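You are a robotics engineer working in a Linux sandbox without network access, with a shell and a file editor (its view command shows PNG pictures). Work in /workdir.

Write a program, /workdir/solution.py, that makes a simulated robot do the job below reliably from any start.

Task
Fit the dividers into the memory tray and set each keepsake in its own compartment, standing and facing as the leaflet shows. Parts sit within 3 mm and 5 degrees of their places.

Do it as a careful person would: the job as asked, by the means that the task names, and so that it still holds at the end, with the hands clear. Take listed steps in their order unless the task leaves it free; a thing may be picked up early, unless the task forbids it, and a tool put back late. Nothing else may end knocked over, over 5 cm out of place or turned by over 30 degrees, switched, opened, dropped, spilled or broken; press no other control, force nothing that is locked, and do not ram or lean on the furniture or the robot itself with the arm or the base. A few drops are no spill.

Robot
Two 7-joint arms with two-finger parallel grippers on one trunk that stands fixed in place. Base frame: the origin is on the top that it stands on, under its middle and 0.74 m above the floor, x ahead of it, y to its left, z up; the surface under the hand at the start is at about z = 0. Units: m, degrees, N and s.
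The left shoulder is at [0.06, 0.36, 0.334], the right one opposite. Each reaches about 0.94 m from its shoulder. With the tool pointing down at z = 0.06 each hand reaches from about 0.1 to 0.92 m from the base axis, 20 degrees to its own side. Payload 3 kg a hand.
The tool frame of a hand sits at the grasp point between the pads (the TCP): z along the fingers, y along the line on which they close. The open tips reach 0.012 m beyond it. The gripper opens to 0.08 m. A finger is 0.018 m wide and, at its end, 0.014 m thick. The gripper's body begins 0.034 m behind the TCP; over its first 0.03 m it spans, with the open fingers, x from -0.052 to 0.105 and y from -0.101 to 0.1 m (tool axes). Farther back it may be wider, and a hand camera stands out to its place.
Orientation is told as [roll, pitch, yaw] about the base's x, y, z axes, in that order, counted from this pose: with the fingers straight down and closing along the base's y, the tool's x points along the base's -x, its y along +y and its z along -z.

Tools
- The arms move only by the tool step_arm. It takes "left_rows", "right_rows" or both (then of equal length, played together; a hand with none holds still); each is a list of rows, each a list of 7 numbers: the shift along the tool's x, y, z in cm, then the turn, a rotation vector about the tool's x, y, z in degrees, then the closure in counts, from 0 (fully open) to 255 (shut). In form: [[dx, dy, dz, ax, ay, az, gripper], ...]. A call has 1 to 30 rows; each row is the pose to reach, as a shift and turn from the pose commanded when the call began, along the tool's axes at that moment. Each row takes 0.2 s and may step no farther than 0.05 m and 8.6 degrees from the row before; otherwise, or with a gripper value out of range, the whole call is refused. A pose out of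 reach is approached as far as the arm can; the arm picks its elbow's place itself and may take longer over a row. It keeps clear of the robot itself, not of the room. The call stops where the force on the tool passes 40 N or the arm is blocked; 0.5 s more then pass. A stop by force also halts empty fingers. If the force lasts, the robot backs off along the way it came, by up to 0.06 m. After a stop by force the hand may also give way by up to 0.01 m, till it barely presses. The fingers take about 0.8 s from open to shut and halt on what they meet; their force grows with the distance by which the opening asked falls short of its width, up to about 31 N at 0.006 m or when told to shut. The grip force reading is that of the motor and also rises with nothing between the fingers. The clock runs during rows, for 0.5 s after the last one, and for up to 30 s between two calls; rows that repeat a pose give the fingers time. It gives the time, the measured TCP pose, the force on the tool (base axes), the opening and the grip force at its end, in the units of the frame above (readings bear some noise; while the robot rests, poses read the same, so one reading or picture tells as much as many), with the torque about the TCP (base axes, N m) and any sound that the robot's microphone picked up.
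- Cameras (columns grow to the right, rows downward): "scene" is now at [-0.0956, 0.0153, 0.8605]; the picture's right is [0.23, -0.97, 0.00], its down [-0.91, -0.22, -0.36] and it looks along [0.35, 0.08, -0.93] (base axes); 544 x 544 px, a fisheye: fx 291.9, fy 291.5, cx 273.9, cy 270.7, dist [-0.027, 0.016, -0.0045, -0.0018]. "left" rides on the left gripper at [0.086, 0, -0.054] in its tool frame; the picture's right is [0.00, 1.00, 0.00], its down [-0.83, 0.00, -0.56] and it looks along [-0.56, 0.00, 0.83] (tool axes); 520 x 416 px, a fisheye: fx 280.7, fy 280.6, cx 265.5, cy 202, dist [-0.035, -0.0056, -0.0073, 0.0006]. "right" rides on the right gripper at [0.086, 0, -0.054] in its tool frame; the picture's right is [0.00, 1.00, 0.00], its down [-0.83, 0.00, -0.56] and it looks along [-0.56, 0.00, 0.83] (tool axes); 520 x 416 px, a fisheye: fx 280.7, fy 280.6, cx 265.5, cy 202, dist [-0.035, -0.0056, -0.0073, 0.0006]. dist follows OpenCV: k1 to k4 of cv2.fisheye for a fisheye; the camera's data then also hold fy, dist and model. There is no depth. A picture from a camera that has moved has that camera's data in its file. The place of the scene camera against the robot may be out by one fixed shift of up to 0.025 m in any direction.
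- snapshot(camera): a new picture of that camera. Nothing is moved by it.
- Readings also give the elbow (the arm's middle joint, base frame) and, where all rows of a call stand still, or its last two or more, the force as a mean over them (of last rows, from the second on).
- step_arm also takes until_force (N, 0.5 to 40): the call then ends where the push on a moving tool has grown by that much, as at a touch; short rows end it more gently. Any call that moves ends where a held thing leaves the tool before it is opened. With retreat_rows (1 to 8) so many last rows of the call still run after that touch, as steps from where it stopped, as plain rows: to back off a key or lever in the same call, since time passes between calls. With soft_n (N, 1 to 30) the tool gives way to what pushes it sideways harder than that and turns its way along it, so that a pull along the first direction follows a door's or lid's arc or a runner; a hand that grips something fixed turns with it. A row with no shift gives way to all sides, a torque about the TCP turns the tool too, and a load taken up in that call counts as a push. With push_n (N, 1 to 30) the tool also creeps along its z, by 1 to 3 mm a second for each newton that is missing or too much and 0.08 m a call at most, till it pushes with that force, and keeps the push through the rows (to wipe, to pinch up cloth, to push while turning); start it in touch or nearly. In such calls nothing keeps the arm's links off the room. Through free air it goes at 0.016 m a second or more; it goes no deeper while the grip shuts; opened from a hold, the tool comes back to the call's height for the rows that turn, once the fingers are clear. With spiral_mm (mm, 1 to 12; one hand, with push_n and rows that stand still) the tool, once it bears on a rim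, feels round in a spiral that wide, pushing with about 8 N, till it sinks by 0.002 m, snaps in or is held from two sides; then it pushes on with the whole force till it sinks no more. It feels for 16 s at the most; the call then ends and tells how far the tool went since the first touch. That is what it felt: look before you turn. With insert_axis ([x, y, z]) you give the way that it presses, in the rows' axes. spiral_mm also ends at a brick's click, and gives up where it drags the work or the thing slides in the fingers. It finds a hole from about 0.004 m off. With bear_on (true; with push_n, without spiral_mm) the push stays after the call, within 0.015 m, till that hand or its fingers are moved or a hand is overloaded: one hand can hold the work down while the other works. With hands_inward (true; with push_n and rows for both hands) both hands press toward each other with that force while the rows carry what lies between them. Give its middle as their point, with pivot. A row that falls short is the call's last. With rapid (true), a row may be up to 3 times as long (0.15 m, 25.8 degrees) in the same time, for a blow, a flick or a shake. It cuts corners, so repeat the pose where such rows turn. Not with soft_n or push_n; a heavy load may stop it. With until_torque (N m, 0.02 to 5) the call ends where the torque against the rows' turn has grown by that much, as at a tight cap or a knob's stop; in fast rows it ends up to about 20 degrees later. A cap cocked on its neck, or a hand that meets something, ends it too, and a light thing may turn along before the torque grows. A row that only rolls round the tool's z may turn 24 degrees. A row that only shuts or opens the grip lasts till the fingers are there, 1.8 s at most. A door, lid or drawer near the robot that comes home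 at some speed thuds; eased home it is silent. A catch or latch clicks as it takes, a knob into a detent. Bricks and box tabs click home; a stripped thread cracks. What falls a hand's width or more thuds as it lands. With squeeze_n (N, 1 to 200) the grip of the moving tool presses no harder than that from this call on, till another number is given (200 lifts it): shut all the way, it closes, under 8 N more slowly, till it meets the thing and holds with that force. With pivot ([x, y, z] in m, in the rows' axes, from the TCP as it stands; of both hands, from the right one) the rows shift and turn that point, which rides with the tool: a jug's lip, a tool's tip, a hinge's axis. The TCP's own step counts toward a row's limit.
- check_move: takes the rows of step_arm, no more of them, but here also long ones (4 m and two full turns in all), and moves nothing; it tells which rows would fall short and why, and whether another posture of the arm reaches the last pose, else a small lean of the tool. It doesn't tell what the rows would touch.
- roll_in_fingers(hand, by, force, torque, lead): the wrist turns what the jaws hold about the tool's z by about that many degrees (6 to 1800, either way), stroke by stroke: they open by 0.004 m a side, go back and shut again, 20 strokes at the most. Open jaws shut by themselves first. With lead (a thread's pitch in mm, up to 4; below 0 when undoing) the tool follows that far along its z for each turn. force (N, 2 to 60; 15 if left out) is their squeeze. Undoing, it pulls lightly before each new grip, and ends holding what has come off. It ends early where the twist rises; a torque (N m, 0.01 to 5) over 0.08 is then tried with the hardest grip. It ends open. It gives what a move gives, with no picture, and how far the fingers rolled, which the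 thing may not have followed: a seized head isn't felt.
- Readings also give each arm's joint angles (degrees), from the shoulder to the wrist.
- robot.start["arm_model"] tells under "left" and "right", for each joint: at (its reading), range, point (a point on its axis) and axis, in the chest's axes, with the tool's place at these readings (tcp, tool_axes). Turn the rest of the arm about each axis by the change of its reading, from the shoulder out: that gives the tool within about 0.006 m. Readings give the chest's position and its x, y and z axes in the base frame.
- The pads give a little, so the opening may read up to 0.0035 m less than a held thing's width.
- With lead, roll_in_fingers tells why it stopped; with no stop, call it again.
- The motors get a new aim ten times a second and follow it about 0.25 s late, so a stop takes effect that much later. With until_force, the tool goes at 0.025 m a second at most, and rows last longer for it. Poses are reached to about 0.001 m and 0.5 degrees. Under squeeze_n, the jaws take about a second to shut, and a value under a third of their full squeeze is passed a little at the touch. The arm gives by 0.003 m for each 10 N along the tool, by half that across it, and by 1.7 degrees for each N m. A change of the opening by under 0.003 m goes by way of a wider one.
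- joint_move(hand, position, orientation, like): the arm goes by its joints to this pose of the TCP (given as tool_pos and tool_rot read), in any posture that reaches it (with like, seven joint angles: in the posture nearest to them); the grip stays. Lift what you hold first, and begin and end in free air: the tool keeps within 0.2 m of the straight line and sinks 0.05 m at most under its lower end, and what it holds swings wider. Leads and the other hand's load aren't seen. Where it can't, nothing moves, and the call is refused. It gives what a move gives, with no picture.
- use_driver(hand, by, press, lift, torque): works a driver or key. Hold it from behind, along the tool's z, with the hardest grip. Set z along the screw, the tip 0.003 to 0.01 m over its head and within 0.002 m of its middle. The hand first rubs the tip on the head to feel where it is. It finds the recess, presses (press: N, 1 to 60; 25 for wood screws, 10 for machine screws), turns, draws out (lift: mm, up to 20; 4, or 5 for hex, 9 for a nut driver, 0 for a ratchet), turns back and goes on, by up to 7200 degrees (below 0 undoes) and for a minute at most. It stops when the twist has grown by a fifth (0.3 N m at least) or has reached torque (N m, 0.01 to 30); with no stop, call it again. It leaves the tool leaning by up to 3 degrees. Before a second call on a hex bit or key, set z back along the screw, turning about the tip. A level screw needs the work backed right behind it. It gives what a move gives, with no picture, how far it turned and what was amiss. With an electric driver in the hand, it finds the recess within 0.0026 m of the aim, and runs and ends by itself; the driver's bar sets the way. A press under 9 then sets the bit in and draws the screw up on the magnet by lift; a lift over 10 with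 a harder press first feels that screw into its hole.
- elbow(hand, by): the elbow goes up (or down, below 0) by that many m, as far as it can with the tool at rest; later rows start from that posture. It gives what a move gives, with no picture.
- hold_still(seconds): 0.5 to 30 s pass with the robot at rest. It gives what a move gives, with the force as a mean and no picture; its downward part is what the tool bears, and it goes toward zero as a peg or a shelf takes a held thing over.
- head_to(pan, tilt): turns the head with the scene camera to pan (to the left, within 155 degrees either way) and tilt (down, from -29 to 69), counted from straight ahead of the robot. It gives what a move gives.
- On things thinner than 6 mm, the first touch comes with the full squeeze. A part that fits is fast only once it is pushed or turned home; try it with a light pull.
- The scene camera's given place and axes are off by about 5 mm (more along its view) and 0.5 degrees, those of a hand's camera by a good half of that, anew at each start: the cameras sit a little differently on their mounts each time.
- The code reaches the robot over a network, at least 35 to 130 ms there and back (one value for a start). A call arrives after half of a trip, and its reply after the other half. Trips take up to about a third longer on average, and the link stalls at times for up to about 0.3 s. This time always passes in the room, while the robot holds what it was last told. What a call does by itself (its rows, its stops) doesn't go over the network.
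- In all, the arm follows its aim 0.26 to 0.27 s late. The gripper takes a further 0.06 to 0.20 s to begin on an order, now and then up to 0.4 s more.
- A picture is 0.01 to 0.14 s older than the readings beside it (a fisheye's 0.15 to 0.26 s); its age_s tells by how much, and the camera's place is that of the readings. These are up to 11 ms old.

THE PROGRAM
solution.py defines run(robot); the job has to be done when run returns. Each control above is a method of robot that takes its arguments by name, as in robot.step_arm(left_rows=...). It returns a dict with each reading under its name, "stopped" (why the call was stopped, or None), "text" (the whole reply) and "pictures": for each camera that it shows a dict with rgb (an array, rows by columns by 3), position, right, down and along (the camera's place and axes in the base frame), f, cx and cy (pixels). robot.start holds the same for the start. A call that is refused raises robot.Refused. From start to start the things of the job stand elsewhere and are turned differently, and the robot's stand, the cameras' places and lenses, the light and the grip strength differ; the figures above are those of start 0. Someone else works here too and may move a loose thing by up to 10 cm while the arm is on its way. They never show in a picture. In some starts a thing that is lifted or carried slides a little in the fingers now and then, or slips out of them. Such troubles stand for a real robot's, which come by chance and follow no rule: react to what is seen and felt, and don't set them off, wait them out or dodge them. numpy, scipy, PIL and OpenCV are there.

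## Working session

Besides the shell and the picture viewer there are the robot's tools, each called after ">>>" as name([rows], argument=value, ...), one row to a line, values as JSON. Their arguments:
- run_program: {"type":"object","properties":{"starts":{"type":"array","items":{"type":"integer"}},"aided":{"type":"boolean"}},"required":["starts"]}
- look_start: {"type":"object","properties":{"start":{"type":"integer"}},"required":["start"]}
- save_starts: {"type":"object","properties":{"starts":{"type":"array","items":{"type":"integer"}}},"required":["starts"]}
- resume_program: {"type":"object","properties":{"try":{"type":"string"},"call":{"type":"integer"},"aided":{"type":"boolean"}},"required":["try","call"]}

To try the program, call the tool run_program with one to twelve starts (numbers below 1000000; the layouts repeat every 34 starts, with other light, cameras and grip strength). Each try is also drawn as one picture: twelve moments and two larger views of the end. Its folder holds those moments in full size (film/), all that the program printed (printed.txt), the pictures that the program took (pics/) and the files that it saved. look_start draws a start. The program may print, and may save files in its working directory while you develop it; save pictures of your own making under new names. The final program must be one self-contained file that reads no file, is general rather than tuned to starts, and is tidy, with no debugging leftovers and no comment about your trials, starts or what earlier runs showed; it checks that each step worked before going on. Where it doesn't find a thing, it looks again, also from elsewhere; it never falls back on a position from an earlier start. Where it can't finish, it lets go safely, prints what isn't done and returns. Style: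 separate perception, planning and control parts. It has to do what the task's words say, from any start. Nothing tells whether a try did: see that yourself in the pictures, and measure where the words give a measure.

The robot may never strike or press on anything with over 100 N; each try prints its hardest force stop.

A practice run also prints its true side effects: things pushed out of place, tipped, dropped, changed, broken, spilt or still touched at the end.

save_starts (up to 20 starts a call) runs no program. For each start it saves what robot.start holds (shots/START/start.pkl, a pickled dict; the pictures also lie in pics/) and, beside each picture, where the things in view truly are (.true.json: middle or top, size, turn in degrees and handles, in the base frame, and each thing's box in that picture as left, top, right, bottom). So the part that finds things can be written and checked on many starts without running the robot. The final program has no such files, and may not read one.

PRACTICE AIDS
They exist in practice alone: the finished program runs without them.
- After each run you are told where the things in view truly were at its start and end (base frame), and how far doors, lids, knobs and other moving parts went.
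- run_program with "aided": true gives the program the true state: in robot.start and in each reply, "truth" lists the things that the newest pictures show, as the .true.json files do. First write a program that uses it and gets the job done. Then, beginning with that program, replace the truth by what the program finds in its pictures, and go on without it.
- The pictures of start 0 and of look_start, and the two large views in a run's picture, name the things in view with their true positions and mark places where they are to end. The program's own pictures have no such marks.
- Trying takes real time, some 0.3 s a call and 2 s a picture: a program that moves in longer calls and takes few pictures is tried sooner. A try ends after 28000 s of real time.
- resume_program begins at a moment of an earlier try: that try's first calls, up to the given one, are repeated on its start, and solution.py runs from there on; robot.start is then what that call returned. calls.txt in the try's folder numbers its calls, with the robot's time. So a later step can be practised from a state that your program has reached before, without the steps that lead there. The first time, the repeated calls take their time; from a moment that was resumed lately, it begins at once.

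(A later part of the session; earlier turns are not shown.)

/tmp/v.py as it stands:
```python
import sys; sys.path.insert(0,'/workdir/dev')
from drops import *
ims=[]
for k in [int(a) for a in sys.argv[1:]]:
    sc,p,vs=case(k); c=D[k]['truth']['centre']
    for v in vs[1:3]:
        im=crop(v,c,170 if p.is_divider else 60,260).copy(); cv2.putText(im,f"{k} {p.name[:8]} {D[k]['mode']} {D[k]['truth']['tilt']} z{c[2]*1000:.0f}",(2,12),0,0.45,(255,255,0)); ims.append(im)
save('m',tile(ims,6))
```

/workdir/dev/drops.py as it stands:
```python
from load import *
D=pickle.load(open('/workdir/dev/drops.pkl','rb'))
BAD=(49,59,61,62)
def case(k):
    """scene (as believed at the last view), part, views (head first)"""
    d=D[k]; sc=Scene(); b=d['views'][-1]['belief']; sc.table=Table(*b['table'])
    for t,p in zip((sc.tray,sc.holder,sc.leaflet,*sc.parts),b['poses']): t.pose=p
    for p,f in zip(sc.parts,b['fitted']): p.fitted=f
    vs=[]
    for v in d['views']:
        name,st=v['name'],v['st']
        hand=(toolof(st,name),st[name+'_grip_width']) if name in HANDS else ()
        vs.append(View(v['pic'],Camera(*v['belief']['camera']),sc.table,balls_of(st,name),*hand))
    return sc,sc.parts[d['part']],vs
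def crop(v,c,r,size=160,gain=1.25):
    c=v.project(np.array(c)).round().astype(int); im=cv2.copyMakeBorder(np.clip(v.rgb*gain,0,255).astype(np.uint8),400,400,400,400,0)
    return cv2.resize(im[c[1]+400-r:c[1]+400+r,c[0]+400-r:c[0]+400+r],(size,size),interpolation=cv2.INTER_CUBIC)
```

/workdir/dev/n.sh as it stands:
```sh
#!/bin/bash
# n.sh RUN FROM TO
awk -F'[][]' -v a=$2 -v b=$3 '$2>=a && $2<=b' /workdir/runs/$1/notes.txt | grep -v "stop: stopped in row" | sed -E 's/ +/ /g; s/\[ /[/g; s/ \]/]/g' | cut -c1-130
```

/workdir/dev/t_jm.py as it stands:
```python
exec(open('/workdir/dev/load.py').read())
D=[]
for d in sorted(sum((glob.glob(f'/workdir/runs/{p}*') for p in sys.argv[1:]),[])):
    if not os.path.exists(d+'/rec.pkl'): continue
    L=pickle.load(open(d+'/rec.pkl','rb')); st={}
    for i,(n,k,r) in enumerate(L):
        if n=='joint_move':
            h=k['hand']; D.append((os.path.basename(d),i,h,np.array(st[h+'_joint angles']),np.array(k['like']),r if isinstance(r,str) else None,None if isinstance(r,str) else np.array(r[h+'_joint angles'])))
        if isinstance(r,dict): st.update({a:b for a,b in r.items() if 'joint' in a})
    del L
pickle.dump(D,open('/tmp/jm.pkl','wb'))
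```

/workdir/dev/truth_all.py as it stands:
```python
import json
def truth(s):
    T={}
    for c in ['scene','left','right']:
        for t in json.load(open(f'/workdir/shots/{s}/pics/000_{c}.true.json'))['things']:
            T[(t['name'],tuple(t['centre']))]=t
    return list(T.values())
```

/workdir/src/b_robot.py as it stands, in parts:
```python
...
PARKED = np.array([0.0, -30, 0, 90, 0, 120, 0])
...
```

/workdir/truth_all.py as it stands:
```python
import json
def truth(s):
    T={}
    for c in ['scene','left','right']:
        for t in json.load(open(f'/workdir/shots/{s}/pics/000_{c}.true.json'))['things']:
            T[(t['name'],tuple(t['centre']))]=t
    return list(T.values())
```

```bash
cd /workdir; export OMP_NUM_THREADS=1 OPENBLAS_NUM_THREADS=1; sed -n 40,80p dev/load.py; cat dev/v.py; python dev/t_jm.py 028 029 030; python - <<'E'
import pickle,numpy as np,collections
np.set_printoptions(suppress=True,linewidth=160,precision=0)
D=pickle.load(open('/tmp/jm.pkl','rb'))
print(len(D)); print(collections.Counter(d[5][:260] for d in D if d[5]).most_common(6))
seen=set()
for d in D:
    if d[5]:
        k=(d[0],tuple((d[3]/12).round()))
        if k in seen: continue
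        seen.add(k); print(d[0],d[1],d[2][0],d[3],d[4])
print('ok to PARKED from q1>20 & q3<-10')
n=0
for d in D:
    if not d[5] and d[3][0]>20 and d[3][2]<-10 and d[3][1]<0 and d[4][0]<d[3][0]-15:
        n+=1
        if n<15: print(d[0],d[1],d[2][0],d[3],d[4],d[6])
E
```

```text
        for t,p in zip((sc.tray,sc.holder,sc.leaflet,*sc.parts),b['poses']): t.pose=p
        for p,f in zip(sc.parts,b['fitted']): p.fitted=f
    st={}
    for _,_,q in L[:i+1]:
        if isinstance(q,dict): st.update(q)
    hand=(toolof(st,name),st[name+'_grip_width']) if name in HANDS else ()
    return sc,View(r['pictures'][name],cam,sc.table,balls_of(st,name),*hand)
def pics(L,idx,n=3,name='m',gain=1.2):
    ims=[]
    for i in idx:
        im=np.clip(list(L[i][2]['pictures'].values())[0]['rgb']*gain,0,255).astype(np.uint8)
        im=cv2.resize(im,(520,416)).copy(); cv2.putText(im,str(i),(5,15),0,0.5,(255,255,0)); ims.append(im)
    save(name,tile(ims,n))
def recs(pat):
    return [(os.path.basename(os.path.dirname(f)),pickle.load(open(f,'rb'))) for f in sorted(glob.glob(f'/workdir/runs/{pat}*/rec.pkl'))]
def truth_at(L,i):
    return L[i][2].get('truth') or []
def true_error(part,t,tray):
    """error of a truth entry against the part's place: x,y,z mm in the place's frame, yaw"""
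    P=flat_pose(*tray['centre'][:2],tray['yaw'])@part.place
    T=flat_pose(*t['centre'][:2],t['yaw'],t['foot_top_z'][0])@pose((0,-0.0019 if part.name=='star' else 0,0))
    e=inverse(P)@T
    return e[:3,3]*1000,(0 if part.period==ROUND else wrap(yaw_of(e),part.period)),t.get('tilt',0)
def judge(T):
    tray=[t for t in T if t['name']=='memory tray'][0]; out=[]
    for p in leaflet_steps():
        c=[true_error(p,t,tray) for t in T if t['name']==NAMES[p.name]]
        if not c: out.append(p.name[:7]+' ?'); continue
        e,y,tl=min(c,key=lambda q:np.linalg.norm(q[0]))
        bad=np.hypot(*e[:2])>2.6 or abs(y)>4.4 or abs(e[2])>1.5 or tl>3
        out.append(('!!' if bad else '')+f"{p.name[:7]} {e[0]:.1f},{e[1]:.1f}"+(f",z{e[2]:.0f}" if abs(e[2])>.6 else '')+(f" {y:.0f}°" if abs(y)>.9 else '')+(f" t{tl}" if tl else ''))
    return ' | '.join(out)
"""python v.py RUN:a-b RUN:a-b ... : tiles the snapshots in these call ranges"""
from load import *
ims=[]
for arg in sys.argv[1:]:
    run,rs=arg.split(':'); L=pickle.load(open(f'/workdir/runs/{run}/rec.pkl','rb'))
    for r in rs.split(','):
        a,b=(list(map(int,r.split('-')))*2)[:2] if '-' in r else (int(r),)*2
        for i in snaps(L):
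            if a<=i<=b:
                im=cv2.resize(np.clip(list(L[i][2]['pictures'].values())[0]['rgb']*1.2,0,255).astype(np.uint8),(520,416)).copy(); cv2.putText(im,run[-3:]+' '+str(i),(5,15),0,0.5,(255,255,0)); ims.append(im)
    del L
save('m',tile(ims[:12],3)); print(len(ims))
5323
[('refused: it found no way there; nothing moved', 909)]
028_start147 101 l [  9.   6.   1. 149. -33.   7. -84.] [ 33.   7. -23. 146. -81. -21. -63.]
028_start148 415 r [  92.   18.  -58.  148. -145.  -26.   15.] [ 84.  22. -39. 136. -97.  -5. -25.]
028_start148 417 r [  93.   28.  -47.  128. -122.  -11.    6.] [ 85.  29. -32. 122. -81.   5. -31.]
028_start148 419 r [ 110.   53.  -64.  108. -112.  -22.   20.] [ 90.  41. -32. 109. -56.   8. -43.]
028_start148 422 r [ 99.  50. -58.  88. -94. -21.  70.] [ 86.  40. -31.  99. -45.   9.  71.]
028_start148 468 r [ 72.  30.  -3. 111.   2.  39.  74.] [ 67.  35.  12. 107. -11.  39. -59.]
029_start136 430 l [ 58.  31.   4. 108. -62.  18.  39.] [  65.   20.  -16.  122. -102.  -11.   54.]
029_start136 720 l [ 22.  22.  47. 139.  87.   3. -50.] [ -5.  18.  60. 148. 144. -27. -93.]
029_start136 723 l [  4. -12.  54. 154. 101.  -2. -56.] [ -5.  18.  60. 148. 144. -27. -93.]
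029_start138 106 l [ -7.  10.  45. 148.  46. -13. -91.] [-10.  14.  51. 147.  96. -21. -55.]
029_start140 156 l [  14.   10.  -42.  154. -102.   -9.   -3.] [ 19.   6. -22. 155. -51.   6. -40.]
029_start140 265 l [-15.   0.   6. 141.  61.  -8. -73.] [-18.  10.  34. 144. 102. -18. -50.]
029_start141 111 l [-13.  -5.  32. 163.  62.   9. -70.] [-15.   6.  43. 154. 105. -10. -49.]
029_start141 113 l [ -8.   5.  37. 156.  98.  -9. -40.] [-17.  18.  53. 144. 149. -28. -27.]
029_start142 50 l [-25.   4.  30. 152.  37.  -4. -73.] [-20.  12.  45. 149.  91. -16. -52.]
029_start142 52 l [  5.   8.  19. 150.  88. -12. -46.] [-16.  19.  60. 146. 144. -29. -31.]
029_start142 622 r [ 26.  24.  47. 125.  94.  -7. -84.] [ 28.  30.  43. 102.  47.  10. -98.]
029_start142 690 r [  95.   17.  -57.  148. -146.  -26.    8.] [ 88.  19. -37. 140. -98.  -6.  -9.]
029_start142 692 r [  94.   22.  -43.  136. -112.  -10.    8.] [ 80.  21. -18. 132. -49.  14. -26.]
029_start142 695 r [ 105.   42.  -46.  107. -100.  -15.   58.] [ 97.  33. -34. 111. -70.   5.  41.]
029_start143 115 l [-32.   8.  19. 146.  45.   1. -89.] [-27.  10.  27. 139.  97. -18. -91.]
029_start149 146 r [71. 56.  0. 71. -1. 39.  4.] [ 64.  47.   1.  56. -15.  52. -97.]
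029_start149 481 r [ 61. -16.   5. 110.  -0.  86. -40.] [ 80. -50.   0.  90.   0. 140.   0.]
030_start153 404 r [  8.  19.  67. 151. 139. -28.  15.] [ 20.  11.  56. 130. 127.  12. -13.]
030_start155 516 l [ 36. -18. -23.  72.   1. 125.  -1.] [  0. -30.   0.  90.   0. 120.   0.]
030_start155 518 l [ 29. -32. -15.  90.  -9. 121.  12.] [  0. -30.   0.  90.   0. 120.   0.]
030_start155 529 l [ 29. -32. -14.  90.  -9. 120.  12.] [  0. -30.   0.  90.   0. 120.   0.]
030_start155 533 l [ 30. -32. -15.  90.  -9. 121.  12.] [  0. -30.   0.  90.   0. 120.   0.]
030_start155 1343 l [ 30. -32. -15.  89.  -9. 122.  13.] [  0. -30.   0.  90.   0. 120.   0.]
030_start156 211 r [71. 60.  2. 64. -1. 42. -4.] [  63.   46.    1.   57.  -14.   51. -102.]
030_start171 482 r [ 10.  62.  77. 133. -49.  56.  84.] [ 16.  55.  79. 134. -57.  60.  85.]
030_start171 808 r [ 36. -18. -22.  72.   1. 125.  -1.] [  0. -30.   0.  90.   0. 120.   0.]
030_start171 810 r [ 29. -32. -15.  90.  -9. 121.  12.] [  0. -30.   0.  90.   0. 120.   0.]
030_start171 820 r [ 29. -32. -14.  90.  -9. 121.  12.] [  0. -30.   0.  90.   0. 120.   0.]
030_start171 1256 r [ 30. -32. -15.  90.  -9. 121.  13.] [  0. -30.   0.  90.   0. 120.   0.]
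030_start171 1258 r [ 30. -32. -15.  90.  -9. 121.  13.] [  0. -30.   0.  90.   0. 120.   0.]
030_start172 112 l [ -3.   1.  34. 144.  79.  11. -54.] [-15.  11.  59. 141. 141.   1. -31.]
030_start178 563 r [ 75.  -7. -46.  55.   2. 130.  -1.] [ 37. -19. -23.  72.   1. 125.  -0.]
030_start178 565 r [ 67. -25. -38.  72.  -9. 126.  10.] [ 34. -28. -19.  81.  -5. 123.   5.]
030_start178 567 r [ 62. -34. -30.  80. -15. 125.  17.] [ 31. -32. -15.  85.  -7. 123.   9.]
030_start178 570 r [ 58. -37. -24.  84. -18. 126.  22.] [ 29. -34. -12.  87.  -9. 123.  11.]
030_start178 572 r [ 57. -39. -22.  86. -19. 126.  25.] [ 28. -34. -11.  88.  -9. 123.  12.]
030_start178 613 r [ 54. -38. -20.  88. -18. 127.  27.] [ 27. -34. -10.  89.  -9. 124.  13.]
030_start178 615 r [ 54. -38. -20.  88. -18. 127.  27.] [ 27. -34. -10.  89.  -9. 123.  13.]
030_start178 635 r [ 54. -39. -20.  88. -18. 126.  27.] [ 27. -34. -10.  89.  -9. 123.  14.]
ok to PARKED from q1>20 & q3<-10
028_start147 130 l [ 30. -14. -20. 109. -50.  71. -27.] [  0. -30.   0.  90.   0. 120.   0.] [ -0. -30.   0.  90.  -0. 120.   0.]
028_start148 20 l [  57.  -16.  -22.  162.  -11.   34. -185.] [ 42. -12. -19. 158.  -7.  34. -31.] [ 39. -12. -16. 158.  -6.  34. -32.]
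028_start148 23 l [ 39. -12. -16. 158.  -6.  34. -32.] [ 19. -21.  -8. 124.  -3.  77. -16.] [ 19. -21.  -8. 124.  -2.  77. -16.]
028_start152 24 r [  53.  -31.  -43.  168.  -33.   40. -189.] [ 29. -37.   1. 164. -10.  43. -95.] [ 30. -37.   0. 164. -10.  43. -94.]
029_start136 451 l [ 25. -14. -18. 108. -48.  69.  27.] [  0. -30.   0.  90.   0. 120.   0.] [ -0. -30.   0.  90.   0. 120.   0.]
029_start140 80 l [  42.   -3.  -12.  164.   -2.   18. -156.] [ 21. -16.  -6. 127.  -1.  69. -78.] [ 22. -16.  -7. 127.  -2.  69. -78.]
029_start140 390 r [ 45.  -4. -11. 107.  -1.  77.  17.] [  0. -30.   0.  90.   0. 120.   0.] [ -0. -30.   0.  90.   0. 120.   0.]
029_start141 334 l [  32.   -0.  -28.  161.   40.   23. -123.] [ 16. -15. -14. 126.  20.  72. -62.] [ 18. -15. -16. 125.  19.  72. -61.]
029_start145 20 l [  59.  -21.  -25.  166.  -15.   35. -181.] [ 30. -26. -12. 128.  -8.  77. -91.] [ 29. -26. -12. 128.  -8.  77. -91.]
029_start145 21 l [ 29. -26. -12. 128.  -8.  77. -91.] [  0. -30.   0.  90.   0. 120.   0.] [  1. -30.  -0.  90.  -0. 120.   0.]
030_start151 84 l [ 41.  -3. -18. 164.  -2.  18. -65.] [ 20. -16.  -9. 127.  -1.  69. -32.] [ 22. -16. -10. 127.  -1.  69. -32.]
030_start151 415 l [ 75.  -8. -46.  55.   1. 130.  -1.] [ 37. -19. -23.  73.   0. 125.  -0.] [ 36. -18. -23.  72.   1. 125.  -1.]
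030_start151 416 l [ 36. -18. -23.  72.   1. 125.  -1.] [  0. -30.   0.  90.   0. 120.   0.] [ -0. -30.   0.  90.   0. 120.   0.]
030_start151 496 l [ 43.  -2. -12. 166.  -4.  17. -96.] [ 21. -16.  -6. 128.  -2.  68. -48.] [ 22. -16.  -7. 128.  -2.  68. -48.]
```

```bash
cd /workdir; dev/n.sh 030_start171 280 360 | head -40; echo; dev/n.sh 030_start171 525 560 | head -20; echo; dev/n.sh 030_start175 495 525; echo; dev/n.sh 030_start155 490 516; cd dev; python v.py 030_start171:282-291,531-540 030_start175:497-523
```

```text
[282] tray [350.1 240.6] -1.12 0.84
[282] error short divider [-0. 0.4 0.] [0. 0. 0.] 0.99 0.88
[282] beach photo left 4.9 False 34 [-4. 0. 19.] 29 29 0
[288] see beach photo [103.6 -18.9 0.] 171.81 c3.1 v0.99 e0.89
[291] see beach photo [109.9 -14.7 0.] 81.91 c2.2 v0.74 e0.48
[291] beach photo: it isn't where it was
[295] suspects [(180, 244, 4.9), (125, 87, 4.9), (143, 139, 4.9), (15, 134, 4.7), (-7, -231, 4.3), (98, -16, 4.1), (-10, -68, 3.3)
[309] locate beach photo [157.6 158.5 58.9] 84 tilt 57 c-0.6 v0.50 e0.14 4
[318] locate beach photo [100.6 50.1 70.] -147 tilt 4 c-1.1 v0.80 e0.09 4
[328] locate beach photo [119.1 78.6 27.7] -110 tilt 11 c-1.3 v0.85 e0.10 4
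[331] suspects [(102, -15, 4.1), (-13, 233, 1.2), (102, 43, 1.0), (2, 130, 0.9), (387, -60, 0.7), (105, 120, 0.7)]
[346] locate beach photo [102.9 -18.6 9.6] 172 tilt 0 c3.2 v1.00 e0.84 4
[346] beach photo left 4.9 False 34 [-4. 0. 19.] 29 29 0
[352] see beach photo [103.9 -19. 0.] 171.84 c2.9 v0.99 e0.87
[355] see beach photo [110. -14.7 0.] 81.7 c2.3 v0.74 e0.47
[355] beach photo: it isn't where it was
[359] suspects [(180, 231, 4.9), (132, 101, 4.8), (-8, 108, 4.7), (-8, -229, 4.1), (97, -14, 4.0), (72, -57, 3.1), (-8, -67, 3.1),

[531] locate beach photo [102.8 -18.7 9.6] 172 tilt 0 c3.2 v1.00 e0.86 4
[531] beach photo left 4.9 False 34 [-4. 0. 19.] 29 29 0
[537] see beach photo [104.1 -19. 0.] 171.67 c2.9 v1.00 e0.87
[540] see beach photo [109.9 -15. 0.] 81.87 c2.4 v0.72 e0.51
[540] beach photo: it lies otherwise than was thought
[541] star right 6.4 True 35 [0. 2. 19.] 0 0 0
[547] see star [347.3 -141.8 0.] 49.27 c3.7 v1.00 e0.83
[550] see star [347.2 -142. 0.] 49.15 c3.8 v1.00 e0.83
[554] gripped 0.035 0.035 [-0. 0.8 0.1]
[555] ref [-0.1 -0.2 -0.] 0.4

[496] tray [353.1 217.4] -89.78 0.82
[496] error compass [-0.7 -1. 0.] [0. 0. 0.1] 0.8 0.8
[496] heart right 9.6 True 38 [0. 12. 19.] 30 30 0
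[499] see heart [173.9 313. 0.] -99.25 c3.1 v0.97 e0.98
[502] see heart [168.8 307.9 0.] -99.25 c0.0 v0.00 e0.00
[502] heart: it isn't where it was
[507] suspects [(181, 311, 3.8)]
[507] locate heart [174.5 312.8 8.5] -99 tilt 0 c3.0 v1.00 e0.95 1
[507] heart right 10.8 False 36 [0. 21. 21.] 19 19 0
[510] see heart [173.6 312.8 0.] -99.15 c3.3 v1.00 e0.97
[513] see heart [172.8 312.7 0.] -99.24 c2.9 v0.82 e0.97
[517] width 0.0 0.03642524687650639
[518] heart: the fingers didn't get round it
[519] heart right 11.3 False 37 [2. 17. 21.] 19 19 0
[522] see heart [159.9 311.6 0.] -132.14 c3.2 v0.89 e0.98
[522] heart: it lies otherwise than was thought
[523] heart: no hand can get at it
[524] beach hut right 9.5 True 30 [0. 0. 24.] 0 0 0

[493] tray [317.3 223.6] -91.28 0.87
[493] error compass [0.2 0.4 -0.] [0. 0. -0.2] 0.87 0.87
[493] heart right 5.0 True 33 [-3. 4. 19.] 0 0 0
[498] see heart [126.4 205.6 0.] -67.81 c3.5 v1.00 e0.90
[499] heart: the arm can't reach there
[500] heart right 5.8 True 33 [3. 4. 19.] 0 0 0
[504] see heart [126.5 206.3 0.] -69.34 c4.5 v1.00 e0.86
[507] see heart [126.1 206.3 0.] -69.05 c4.4 v1.00 e0.76
[511] gripped 0.0326 0.033 [0.1 1. -0.2]
[512] ref [-1. 0.3 0.] 1.0
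[516] joint_move refused [36.2 -18.2 -22.7 72.3 1.1 125.2 -0.9] [0. -30. 0. 90. 0. 120. 0.]
12
```

View /workdir/pics/m.png

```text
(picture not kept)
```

```bash
cd /workdir; sed -n 1,400p src/c_perception.py
```

```text
# ======================================================================================
# Perception
# ======================================================================================

CAMERA_PLACE = np.array([0.086, 0.0, -0.054])   # of a hand camera, in the tool frame
CAMERA_AXIS = np.array([-0.56, 0.0, 0.83])
COLOURS = np.array(list(PAINTS.values()), np.float32)
DARK = 10      # added to colours, so that the grain in dark places doesn't count as a hue
LEVELS = np.array([0, GROOVE_FLOOR, FLOOR, RIB_TOP, RIM]) * MM   # the heights on which a thing may stand
MISFIT = 5.0   # the cost of a colour that a paint does not explain at all

# Spreads (shift in m, turn in rad) that a fit allows about the axes of a frame.
SLIDE_ON_TABLE = np.array([0.02, 0.02, 0, 0, 0, 0.3])
SLIDE_IN_SPACE = np.array([0.02, 0.02, 0.006, 0, 0, 0.02])
SEEMING = np.array([0.003, 0.003, 0.005, 0, 0, 0.015])
SLIDE_IN_FINGERS = np.array([0.0002, 0.0002, 0.004, 0, 0.08, 0.02])
GRIPPING = np.array([0.0001, 0.0005, 0, 0, 0, 0.02])
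PLAY_IN_SLOTS = np.array([0.0004, 0.0004, 0, 0, 0, 0.003])
SLIDE_IN_SLOTS = np.array([0.002, 0.001, 0.006, 0, 0.04, 0.006])
SLIDE_IN_COMPARTMENT = np.array([0.003, 0.003, 0, 0, 0, 0.07])
SETTLING = np.array([0.0002, 0.0002, 0.0005, 0, 0.005, 0.006])
TUMBLING = np.array([0.002, 0.002, 0.002, 0.1, 0.1, 0.1])
TUMBLING_OF_LONG = np.array([0.003, 0.002, 0.002, 0.15, 0.02, 0.02])
MOUNT_SPREAD = np.array([0.003, 0.003, 0.004, 0.006, 0.006, 0.006])

# What each open finger hides, for the finger on either side.
FINGER_OUTLINES = {
    side: Solid(("hidden", box((-10, 10), (-1.5 * side, 15.5 * side), (-14, 13))),
                ("hidden", np.vstack([box((-11, 11), (4 * side, 16 * side), (-8,)),
                                      box((-13, 13), (8 * side, 34 * side), (-26, -40))])), spacing=20)
    for side in (-1, 1)}


@dataclass
class Table:
    """The mat's extent."""
    low: np.ndarray = field(default_factory=lambda: np.array([-0.1, -1.0]))
    high: np.ndarray = field(default_factory=lambda: np.array([1.0, 1.0]))

    def holds(self, points, margin=0.0):
        flat = np.asarray(points)[..., :2]
        return np.all((flat > self.low + margin) & (flat < self.high - margin), axis=-1)

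    def points(self, spacing):
        ticks = (np.arange(low + spacing, high - spacing / 2, spacing) for low, high in zip(self.low, self.high))
        return np.array(list(product(*ticks, [0.0])))


@dataclass
class Camera:
    """What has been learnt about one camera."""
    mount_error: np.ndarray = field(default_factory=lambda: np.eye(4))
    shift: np.ndarray = field(default_factory=lambda: np.zeros(3))
    tint: np.ndarray = field(default_factory=lambda: np.ones(3))


class View:
    """One picture, with the camera's geometry and what the robot hides in it."""

    def __init__(self, picture, camera, table, balls, tool=None, opening=0.0):
        self.rgb = picture["rgb"].astype(np.float32)
        self.camera, self.table, self.balls, self.tool = camera, table, balls, tool
        self.focal = np.array([picture["f"], picture["fy"]])
        self.middle = np.array([picture["cx"], picture["cy"]])
        self.distortion = np.array(picture["dist"])
        axes = np.column_stack([picture[name] for name in ("right", "down", "along")])
        place = picture["position"] if tool is None else apply(tool, CAMERA_PLACE)
        self.given = pose(place, Rotation.from_matrix(axes).as_matrix())
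        self.screens = [(STAND, np.eye(4))]
        if tool is not None:
            self.screens += [(outline, tool @ pose((0, side * opening / 2, 0)))
                             for side, outline in FINGER_OUTLINES.items()]
        self.light = self._measure_light()

    @property
    def frame(self):
        return pose(self.camera.shift) @ self.given @ self.camera.mount_error

    @property
    def origin(self):
        return self.frame[:3, 3]

    def _measure_light(self):
        """The light at each pixel, as told by the mat round it."""
        stride = int(np.clip(0.005 * self.focal[0] / self.origin[2], 2, 8))
        pixels, seen = self.grid(stride), self.rgb[::stride, ::stride]
        red, green, blue = np.moveaxis(seen, -1, 0)
        mat = (blue < 250) & (blue > 1.25 * red) & (green > 1.08 * red) & (blue > 1.05 * green)
        mat &= (self.usable(pixels) & self.table.holds(self.ground(pixels))).reshape(mat.shape)
        if mat.sum() > 150:
            self.camera.tint = np.median(seen[mat], axis=0) / COLOURS[MAT]
        weight = mat[..., None].astype(np.float32).repeat(3, axis=-1)
        nearby = ((cv2.GaussianBlur(weight * seen, (0, 0), 8) + 0.02 * self.camera.tint * COLOURS[MAT])
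                  / (cv2.GaussianBlur(weight, (0, 0), 8) + 0.02))
        even = cv2.medianBlur(np.where(weight > 0, seen, nearby).round().astype(np.uint8), 17)
        return cv2.resize(even, self.rgb.shape[1::-1]).clip(1) / COLOURS[MAT]

    def _stretch(self, angle):
        return 1 + np.polyval([*self.distortion[::-1], 0], angle ** 2)

    def pixel_size(self, point):
        return np.linalg.norm(point - self.origin) / self.focal[0]

    def grid(self, stride):
        rows, columns = np.mgrid[0:self.rgb.shape[0]:stride, 0:self.rgb.shape[1]:stride]
        return np.column_stack([columns.ravel(), rows.ravel()]).astype(float)

    def project(self, points):
        local = apply(inverse(self.frame), points)
        across = np.hypot(local[..., 0], local[..., 1]) + 1e-12
        angle = np.minimum(np.arctan2(across, local[..., 2]), 1.3)
        return local[..., :2] * (angle * self._stretch(angle) / across)[..., None] * self.focal + self.middle

    def rays(self, pixels):
        flat = (pixels - self.middle) / self.focal
        angle = radius = np.minimum(np.linalg.norm(flat, axis=-1, keepdims=True), 1.2)
        for _ in range(5):
            angle = radius / self._stretch(angle)
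        return np.concatenate([unit(flat) * np.sin(angle), np.cos(angle)], axis=-1) @ self.frame[:3, :3].T

    def ground(self, pixels, height=0.0):
        """Where the pixels' rays come down to a height."""
        rays = self.rays(pixels)
        return self.origin + rays * (height - self.origin[2]) / np.minimum(rays[..., 2:], -1e-3)

    def usable(self, pixels):
        """Which pixels lie in the picture and are not hidden by the robot's body."""
        size = np.array(self.rgb.shape[1::-1])
        good = np.all((pixels > 2) & (pixels < size - 3), axis=-1)
        good &= np.linalg.norm((pixels - self.middle) / self.focal, axis=-1) < 0.93
        rays = self.rays(pixels)
        if self.tool is not None:
            local = rays @ self.tool[:3, :3]
            good &= np.degrees(np.arctan2(-local[:, 0], local[:, 2])) < 70
        offsets = self.balls[:, :3] - self.origin
        along = rays @ offsets.T
        inside = self.balls[:, 3] ** 2 + along ** 2 - (offsets ** 2).sum(axis=1)
        entry = self.origin[2] + (along - np.sqrt(inside.clip(0))) * rays[:, 2:]
        return good & ~np.any((inside > 0) & (along > 0) & (entry > 0.015), axis=1)

    def colours(self, pixels):
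        flat = pixels.reshape(-1, 2).astype(np.float32)
        rows = np.resize(flat, (len(flat) // 1024 + 1, 1024, 2))
        values = cv2.remap(self.rgb, rows, None, cv2.INTER_LINEAR, borderMode=cv2.BORDER_REPLICATE)
        return values.reshape(-1, 3)[:len(flat)].reshape(*pixels.shape[:-1], 3)

    def trace(self, pixels, scene):
        """Distance, paint and normal of what the pixels should show of (solid, pose) pairs."""
        rays, ground = self.rays(pixels), self.ground(pixels)
        depth = np.linalg.norm(ground - self.origin, axis=1)
        paint = np.where(self.table.holds(ground), MAT, HIDDEN)
        normal = np.tile([0.0, 0.0, 1.0], (len(rays), 1))
        for solid, frame in [*scene, *self.screens]:
            distance, face = solid.cast(apply(inverse(frame), self.origin), rays @ frame[:3, :3])
            nearer = distance < depth
            depth[nearer], paint[nearer] = distance[nearer], solid.paints[face[nearer]]
            normal[nearer] = solid.planes[face[nearer], :3] @ frame[:3, :3].T
        return depth, paint, normal

    def paint_costs(self, pixels, paints=slice(None)):
        """How badly each paint, lit more or less, explains each pixel's colour."""
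        colours = self.colours(pixels)
        columns, rows = np.clip(pixels.astype(int), 0, np.array(self.rgb.shape[1::-1]) - 1).T
        lit = COLOURS[paints] * self.light[rows, columns, None]
        weighted = lit * np.where(colours < 250, 1, 0.02)[:, None]
        gain = (np.einsum("npc,nc->np", weighted, colours) + 1) / (np.einsum("npc,npc->np", weighted, lit) + 1)
        hue = np.linalg.norm(colours[:, None] - np.minimum(gain[..., None] * lit, 255), axis=-1)
        hue /= 3 + 0.05 * np.linalg.norm(colours, axis=-1, keepdims=True)
        is_mat = np.arange(len(COLOURS))[paints] == MAT
        shade = np.where(is_mat, np.log(gain) / np.where(gain > 1, 0.18, 0.4), np.log(gain / 0.9) / 0.6)
        return np.minimum(((hue * np.where(is_mat, 1.8, 1)) ** 2 + shade ** 2) / 2, MISFIT)


class Patch:
    """The part of a view round a point, as evidence for each paint against the known scene."""

    def __init__(self, view, centre, radius, grain, reach, scene):
        self.view, self.step = view, max(grain, 0.7 * view.pixel_size(centre))
        steepness = max(-unit(centre - view.origin)[2], 0.45)
        self.margin = int(np.ceil(reach / self.step))
        half = int(np.ceil(radius / steepness / self.step)) + self.margin
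        self.size = 2 * half + 1
        ticks = np.arange(-half, half + 1) * self.step
        points = centre + np.stack(np.meshgrid(ticks, ticks, [0.0], indexing="ij"), axis=-1).reshape(-1, 3)
        pixels = view.project(points)
        self.points, self.rays = points, unit(points - view.origin)
        self.depth, behind, _ = view.trace(pixels, scene)
        costs = view.paint_costs(pixels)
        self.evidence = (costs[np.arange(len(costs)), behind][:, None] - costs).astype(np.float32)
        self.usable = view.usable(pixels) & (behind != HIDDEN)
        self.behind = behind
        self.evidence[~self.usable] = 0

    def render(self, solid, frame):
        """The paint that the solid would show in each cell; -1 where it doesn't show."""
        distance, face = solid.cast(apply(inverse(frame), self.view.origin), self.rays @ frame[:3, :3])
        return np.where(distance < self.depth + 1e-5, solid.paints[face], -1), np.isfinite(distance)

    def judge(self, solid, frame):
        paint, outline = self.render(solid, frame)
        cells = np.flatnonzero((paint >= 0) & self.usable)
        total = float(self.evidence[cells, paint[cells]].sum())
        return Sighting(frame, total * self.step ** 2, total / max(len(cells), 1),
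                        len(cells) / max(outline.sum(), 1))

    def slide(self, solid, frame):
        """The best sighting of the solid when it is shifted over the table."""
        shape, inner = (self.size, self.size), slice(self.margin, self.size - self.margin)
        paint = self.render(solid, frame)[0].reshape(shape)[inner, inner]
        scores = np.zeros((2 * self.margin + 1,) * 2, np.float32)
        for index in np.unique(paint[paint >= 0]):
            scores += cv2.matchTemplate(self.evidence[:, index].reshape(shape),
                                        (paint == index).astype(np.float32), cv2.TM_CCORR)
        cell = np.array(np.unravel_index(scores.argmax(), scores.shape)) - self.margin
        return scores.max(), pose((*cell * self.step, 0)) @ frame

    def weigh(self, solid, frames):
        """The evidence for the solid at each of many poses, as a mean over its surface."""
        points, faces = solid.skin
        sights = carried(frames, points) - self.view.origin
        lengths = np.linalg.norm(sights, axis=-1)
        facing = -np.sum(sights * (solid.planes[faces, :3] @ np.swapaxes(frames[:, :3, :3], 1, 2)), axis=-1) / lengths
        corner = self.points[0] - self.view.origin
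        cells = ((sights[..., :2] * corner[2] / sights[..., 2:] - corner[:2]) / self.step).round().astype(int)
        inside = np.all((cells >= 0) & (cells < self.size), axis=-1)
        cells = cells @ (self.size, 1) * inside
        shown = inside & (facing > 0) & (lengths < self.depth[cells] + 2 * MM)
        return np.mean(self.evidence[cells, solid.paints[faces]].clip(-3, 3) * facing * shown, axis=1)

    def suspects(self, solid):
        """Flat poses at which the solid's paints show where the scene has none, the likeliest first."""
        evidence = self.evidence[:, np.unique(solid.paints)].max(axis=1) * (self.behind != PAPER)
        spread, yaws = ((solid.radius / 2, 0.003), range(0, 180, 3)) if solid.is_long else ((0.007, 0.007), [0])
        ticks = self.step * np.arange(-(half := int(2 * spread[0] / self.step)), half + 1)
        offsets = np.stack(np.meshgrid(ticks, ticks, indexing="ij"), axis=-1)
        kernels = [np.exp(-np.sum((offsets @ turn("z", yaw)[:2, :2] / spread) ** 2, axis=-1) / 2) for yaw in yaws]
        means = np.array([cv2.filter2D(evidence.reshape(self.size, self.size), -1, kernel / kernel.sum())
                          for kernel in kernels])
        best, turns = means.max(axis=0), means.argmax(axis=0).ravel()
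        peaks = np.flatnonzero((best == ndimage.maximum_filter(best, 0.06 / self.step)) & (best > 0.7))
        peaks = peaks[np.argsort(-best.ravel()[peaks])]
        print("  suspects", [(*(self.points[k, :2] * 1000).round().astype(int).tolist(), round(float(best.ravel()[k]), 1)) for k in peaks])  # dbg
        return [pose(self.points[peak], turn("z", yaws[turns[peak]])) for peak in peaks]

    def best(self, solid, frames):
        _, frame = max((self.slide(solid, frame) for frame in frames), key=lambda found: found[0])
        return self.judge(solid, frame)


@dataclass
class Sighting:
    pose: np.ndarray
    evidence: float      # summed over the area
    clarity: float       # evidence for each cell, up to MISFIT
    visible: float       # the share of the thing that is in sight
    edge_share: float = 0.0   # the share of its edges that lie where they should

    @property
    def merit(self):
        return self.evidence * self.edge_share

    def __gt__(self, other):
        return self.merit > other.merit


def hue_of(colours):
    logs = np.log(colours + DARK)
    return logs - logs.mean(axis=-1, keepdims=True)


class Outline:
    """The edges of a solid that a view should show, and what should lie on either side of each."""

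    def __init__(self, view, solid, frame, scene):
        points = apply(frame, solid.edge_points)
        pixels = view.project(points)
        along = unit(view.project(points + 1e-4 * solid.edge_tangents @ frame[:3, :3].T) - pixels)
        across = along[:, ::-1] * [1, -1]
        kept = np.flatnonzero(view.usable(pixels))
        probes = pixels[kept] + np.array([-1.0, 0.0, 1.0])[:, None, None] * across[kept]
        depth, paint, normal = (values.reshape(3, len(kept), *values.shape[1:])
                                for values in view.trace(probes.reshape(-1, 2), [(solid, frame), *scene]))
        looks = COLOURS[paint] * (0.6 + 0.4 * normal[..., 2:])
        flush = (np.sum(normal[0] * normal[2], axis=1) > 0.99) & (np.abs(depth[0] - depth[2]) < 3 * MM)
        creased = (normal[::2, :, 2].max(axis=0) > 0.5) & (np.sum(normal[0] * normal[2], axis=1) < 0.5)
        gap = depth - np.linalg.norm(points[kept] - view.origin, axis=1)
        shows = ((gap[1] > -0.5 * MM) & (np.abs(gap).min(axis=0) < 2 * MM) & np.all(paint != HIDDEN, axis=0)
                 & ((paint[0] != paint[2]) | creased))
        self.view, self.index = view, kept[shows]
        self.points, self.along, self.across = solid.edge_points[self.index], along[self.index], across[self.index]
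        self.hues = hue_of(COLOURS[paint[::2, shows]] * view.camera.tint)
        self.contrast = np.log((looks[2] + DARK) / (looks[0] + DARK))[shows]
        self.reversed_weight = np.where(flush, 0, 0.6)[shows]   # shadows can reverse a step, but not a print's

    def _colours(self, pixels):
        return np.mean([self.view.colours(pixels + side * self.along) for side in (-0.8, 0.8)], axis=0)

    def likeness(self, pixels):
        """From 0 to 1, how much the picture looks like each edge at pixels given for it."""
        sides = np.array([self._colours(pixels + side * self.across) for side in (-1.3, 1.3)])
        step = np.log((sides[1] + DARK) / (sides[0] + DARK))
        amiss = sum(np.sum((hue_of(colours) - hue) ** 2, axis=-1) for colours, hue in zip(sides, self.hues))
        sense = np.where(np.sum(step * self.contrast, axis=-1) > 0, 1, self.reversed_weight)
        size = np.linalg.norm(step, axis=-1)
        return size / (size + 0.3) * sense / np.sqrt(1 + amiss / 0.05)

    def support(self, frames):
        """The mean likeness of the edges for each of these poses of the solid."""
        return self.likeness(self.view.project(carried(frames, self.points))).sum(axis=-1) / max(len(self.index), 1)

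    def match(self, frame, reach):
        """Looks across each edge; gives where it lies in the picture, and whether it was found."""
        pixels = self.view.project(apply(frame, self.points))
        offsets = np.arange(-np.ceil(reach) - 1, np.ceil(reach) + 1.1, 0.5)
        profile = self._colours(pixels + offsets[:, None, None] * self.across)
        slope = np.linalg.norm(profile[2:] - profile[:-2], axis=-1)
        before, peak, after, offsets = slope[:-2], slope[1:-1], slope[2:], offsets[2:-2, None]
        merit = (self.likeness(pixels + offsets[..., None] * self.across) * np.exp(-0.5 * (offsets / reach) ** 2)
                 * ((peak >= before) & (peak > after) & (peak > 3)))
        exact = offsets + (before - after) / (4 * np.minimum(before - 2 * peak + after, -1e-6))
        shift = np.take_along_axis(exact, merit.argmax(axis=0)[None], axis=0)[0]
        return pixels + shift[:, None] * self.across, merit.max(axis=0) > 0.08


def twists(vectors):
    frames = np.tile(np.eye(4), (len(vectors), 1, 1))
    frames[:, :3, :3], frames[:, :3, 3] = Rotation.from_rotvec(vectors[:, 3:]).as_matrix(), vectors[:, :3]
    return frames


def vote(view, solid, frame, scene, spread, axes=np.eye(4), pivot=None):
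    """The pose, within about the spread along the axes, whose edges the view supports best."""
    outline = Outline(view, solid, frame, scene)
    pivot = pose(apply(frame, solid.centre) if pivot is None else pivot, axes[:3, :3])
    random, best = np.random.default_rng(0), np.zeros((1, 6))
    for scale in (1, 0.3, 0.12):
        tried = np.vstack([best, best[np.arange(500) % len(best)] + scale * random.normal(size=(500, 6)) * (spread > 0)])
        frames = pivot @ twists(tried * spread) @ inverse(pivot) @ frame
        order = np.argsort(0.004 * np.linalg.norm(tried, axis=1) - outline.support(frames))
        best = tried[order[:10]]
    return frames[order[0]]


def fit_edges(views, solid, frame, scene, spread=SLIDE_ON_TABLE, axes=np.eye(4),
              reaches=(6, 4, 2.5, 2), apparent=None, bias=None):
    """Moves the solid, by about the spread along the axes, till its edges lie on the views'.

    Given the solid's apparent pose in each view, the camera's mount is fitted too. The bias tells
    how many pixels off each edge is known to lie. Gives the pose and the share of edges that fit.
    """
    camera, calibrate = views[0].camera, apparent is not None
    pivot = pose(apply(frame, solid.centre), axes[:3, :3])
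    spreads = np.concatenate([spread, MOUNT_SPREAD * calibrate])
    free = np.flatnonzero(spreads)
    bias = np.zeros(len(solid.edge_points)) if bias is None else bias

    def unpack(values):
        full = np.zeros(12)
        full[free] = values * spreads[free]
        mount = twist(full[6:]) if calibrate else camera.mount_error
        return pivot @ twist(full[:6]) @ inverse(pivot) @ frame, mount

    def residuals(values, matches):
        placed, camera.mount_error = unpack(values)
        misses = []
        for outline, pixels, found in matches:
            shown = outline.view.project(apply(placed, outline.points))
            misses.append((np.sum((shown - pixels) * outline.across, axis=1) + bias[outline.index])[found])
        return np.concatenate([*misses, values])

    values = np.zeros(len(free))
    for reach in reaches:
        placed, camera.mount_error = unpack(values)
        shown, apparent = apparent or [placed] * len(views), None
        outlines = [Outline(view, solid, seen, scene) for view, seen in zip(views, shown)]
        matches = [(outline, *outline.match(seen, reach)) for outline, seen in zip(outlines, shown)]
        result = least_squares(residuals, values, args=(matches,), loss="cauchy", f_scale=reach / 4, max_nfev=15)
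        values = result.x
    placed, camera.mount_error = unpack(values)
    sought = sum(len(outline.index) for outline in outlines)
    return placed, np.sum(np.abs(result.fun[:-len(free)]) < 1) / max(sought, 1)


def search(view, solid, frames, scene, reach):
    """The best sighting of the solid near any of these poses, which lie at one place."""
    return Patch(view, apply(frames[0], solid.centre), solid.radius, solid.grain, reach, scene).best(solid, frames)


def sharpen(view, solid, frame, scene):
    """Refines the pose of a standing solid by its edges."""
    slack = max(1.5 * solid.grain, view.pixel_size(frame[:3, 3]))
    frame = vote(view, solid, frame, scene, np.array([slack, slack, 0, 0, 0, slack / solid.radius]))
    frame, share = fit_edges([view], solid, frame, scene, reaches=(3, 2, 2))
    sharp = Patch(view, apply(frame, solid.centre), solid.radius, solid.grain, 0, scene).judge(solid, frame)
    sharp.edge_share = share
    return sharp


def right_way_round(views, part, frame, expected):
    """The pose of a part, turned by half if it is a photo whose print shows so; in doubt, as expected."""
```

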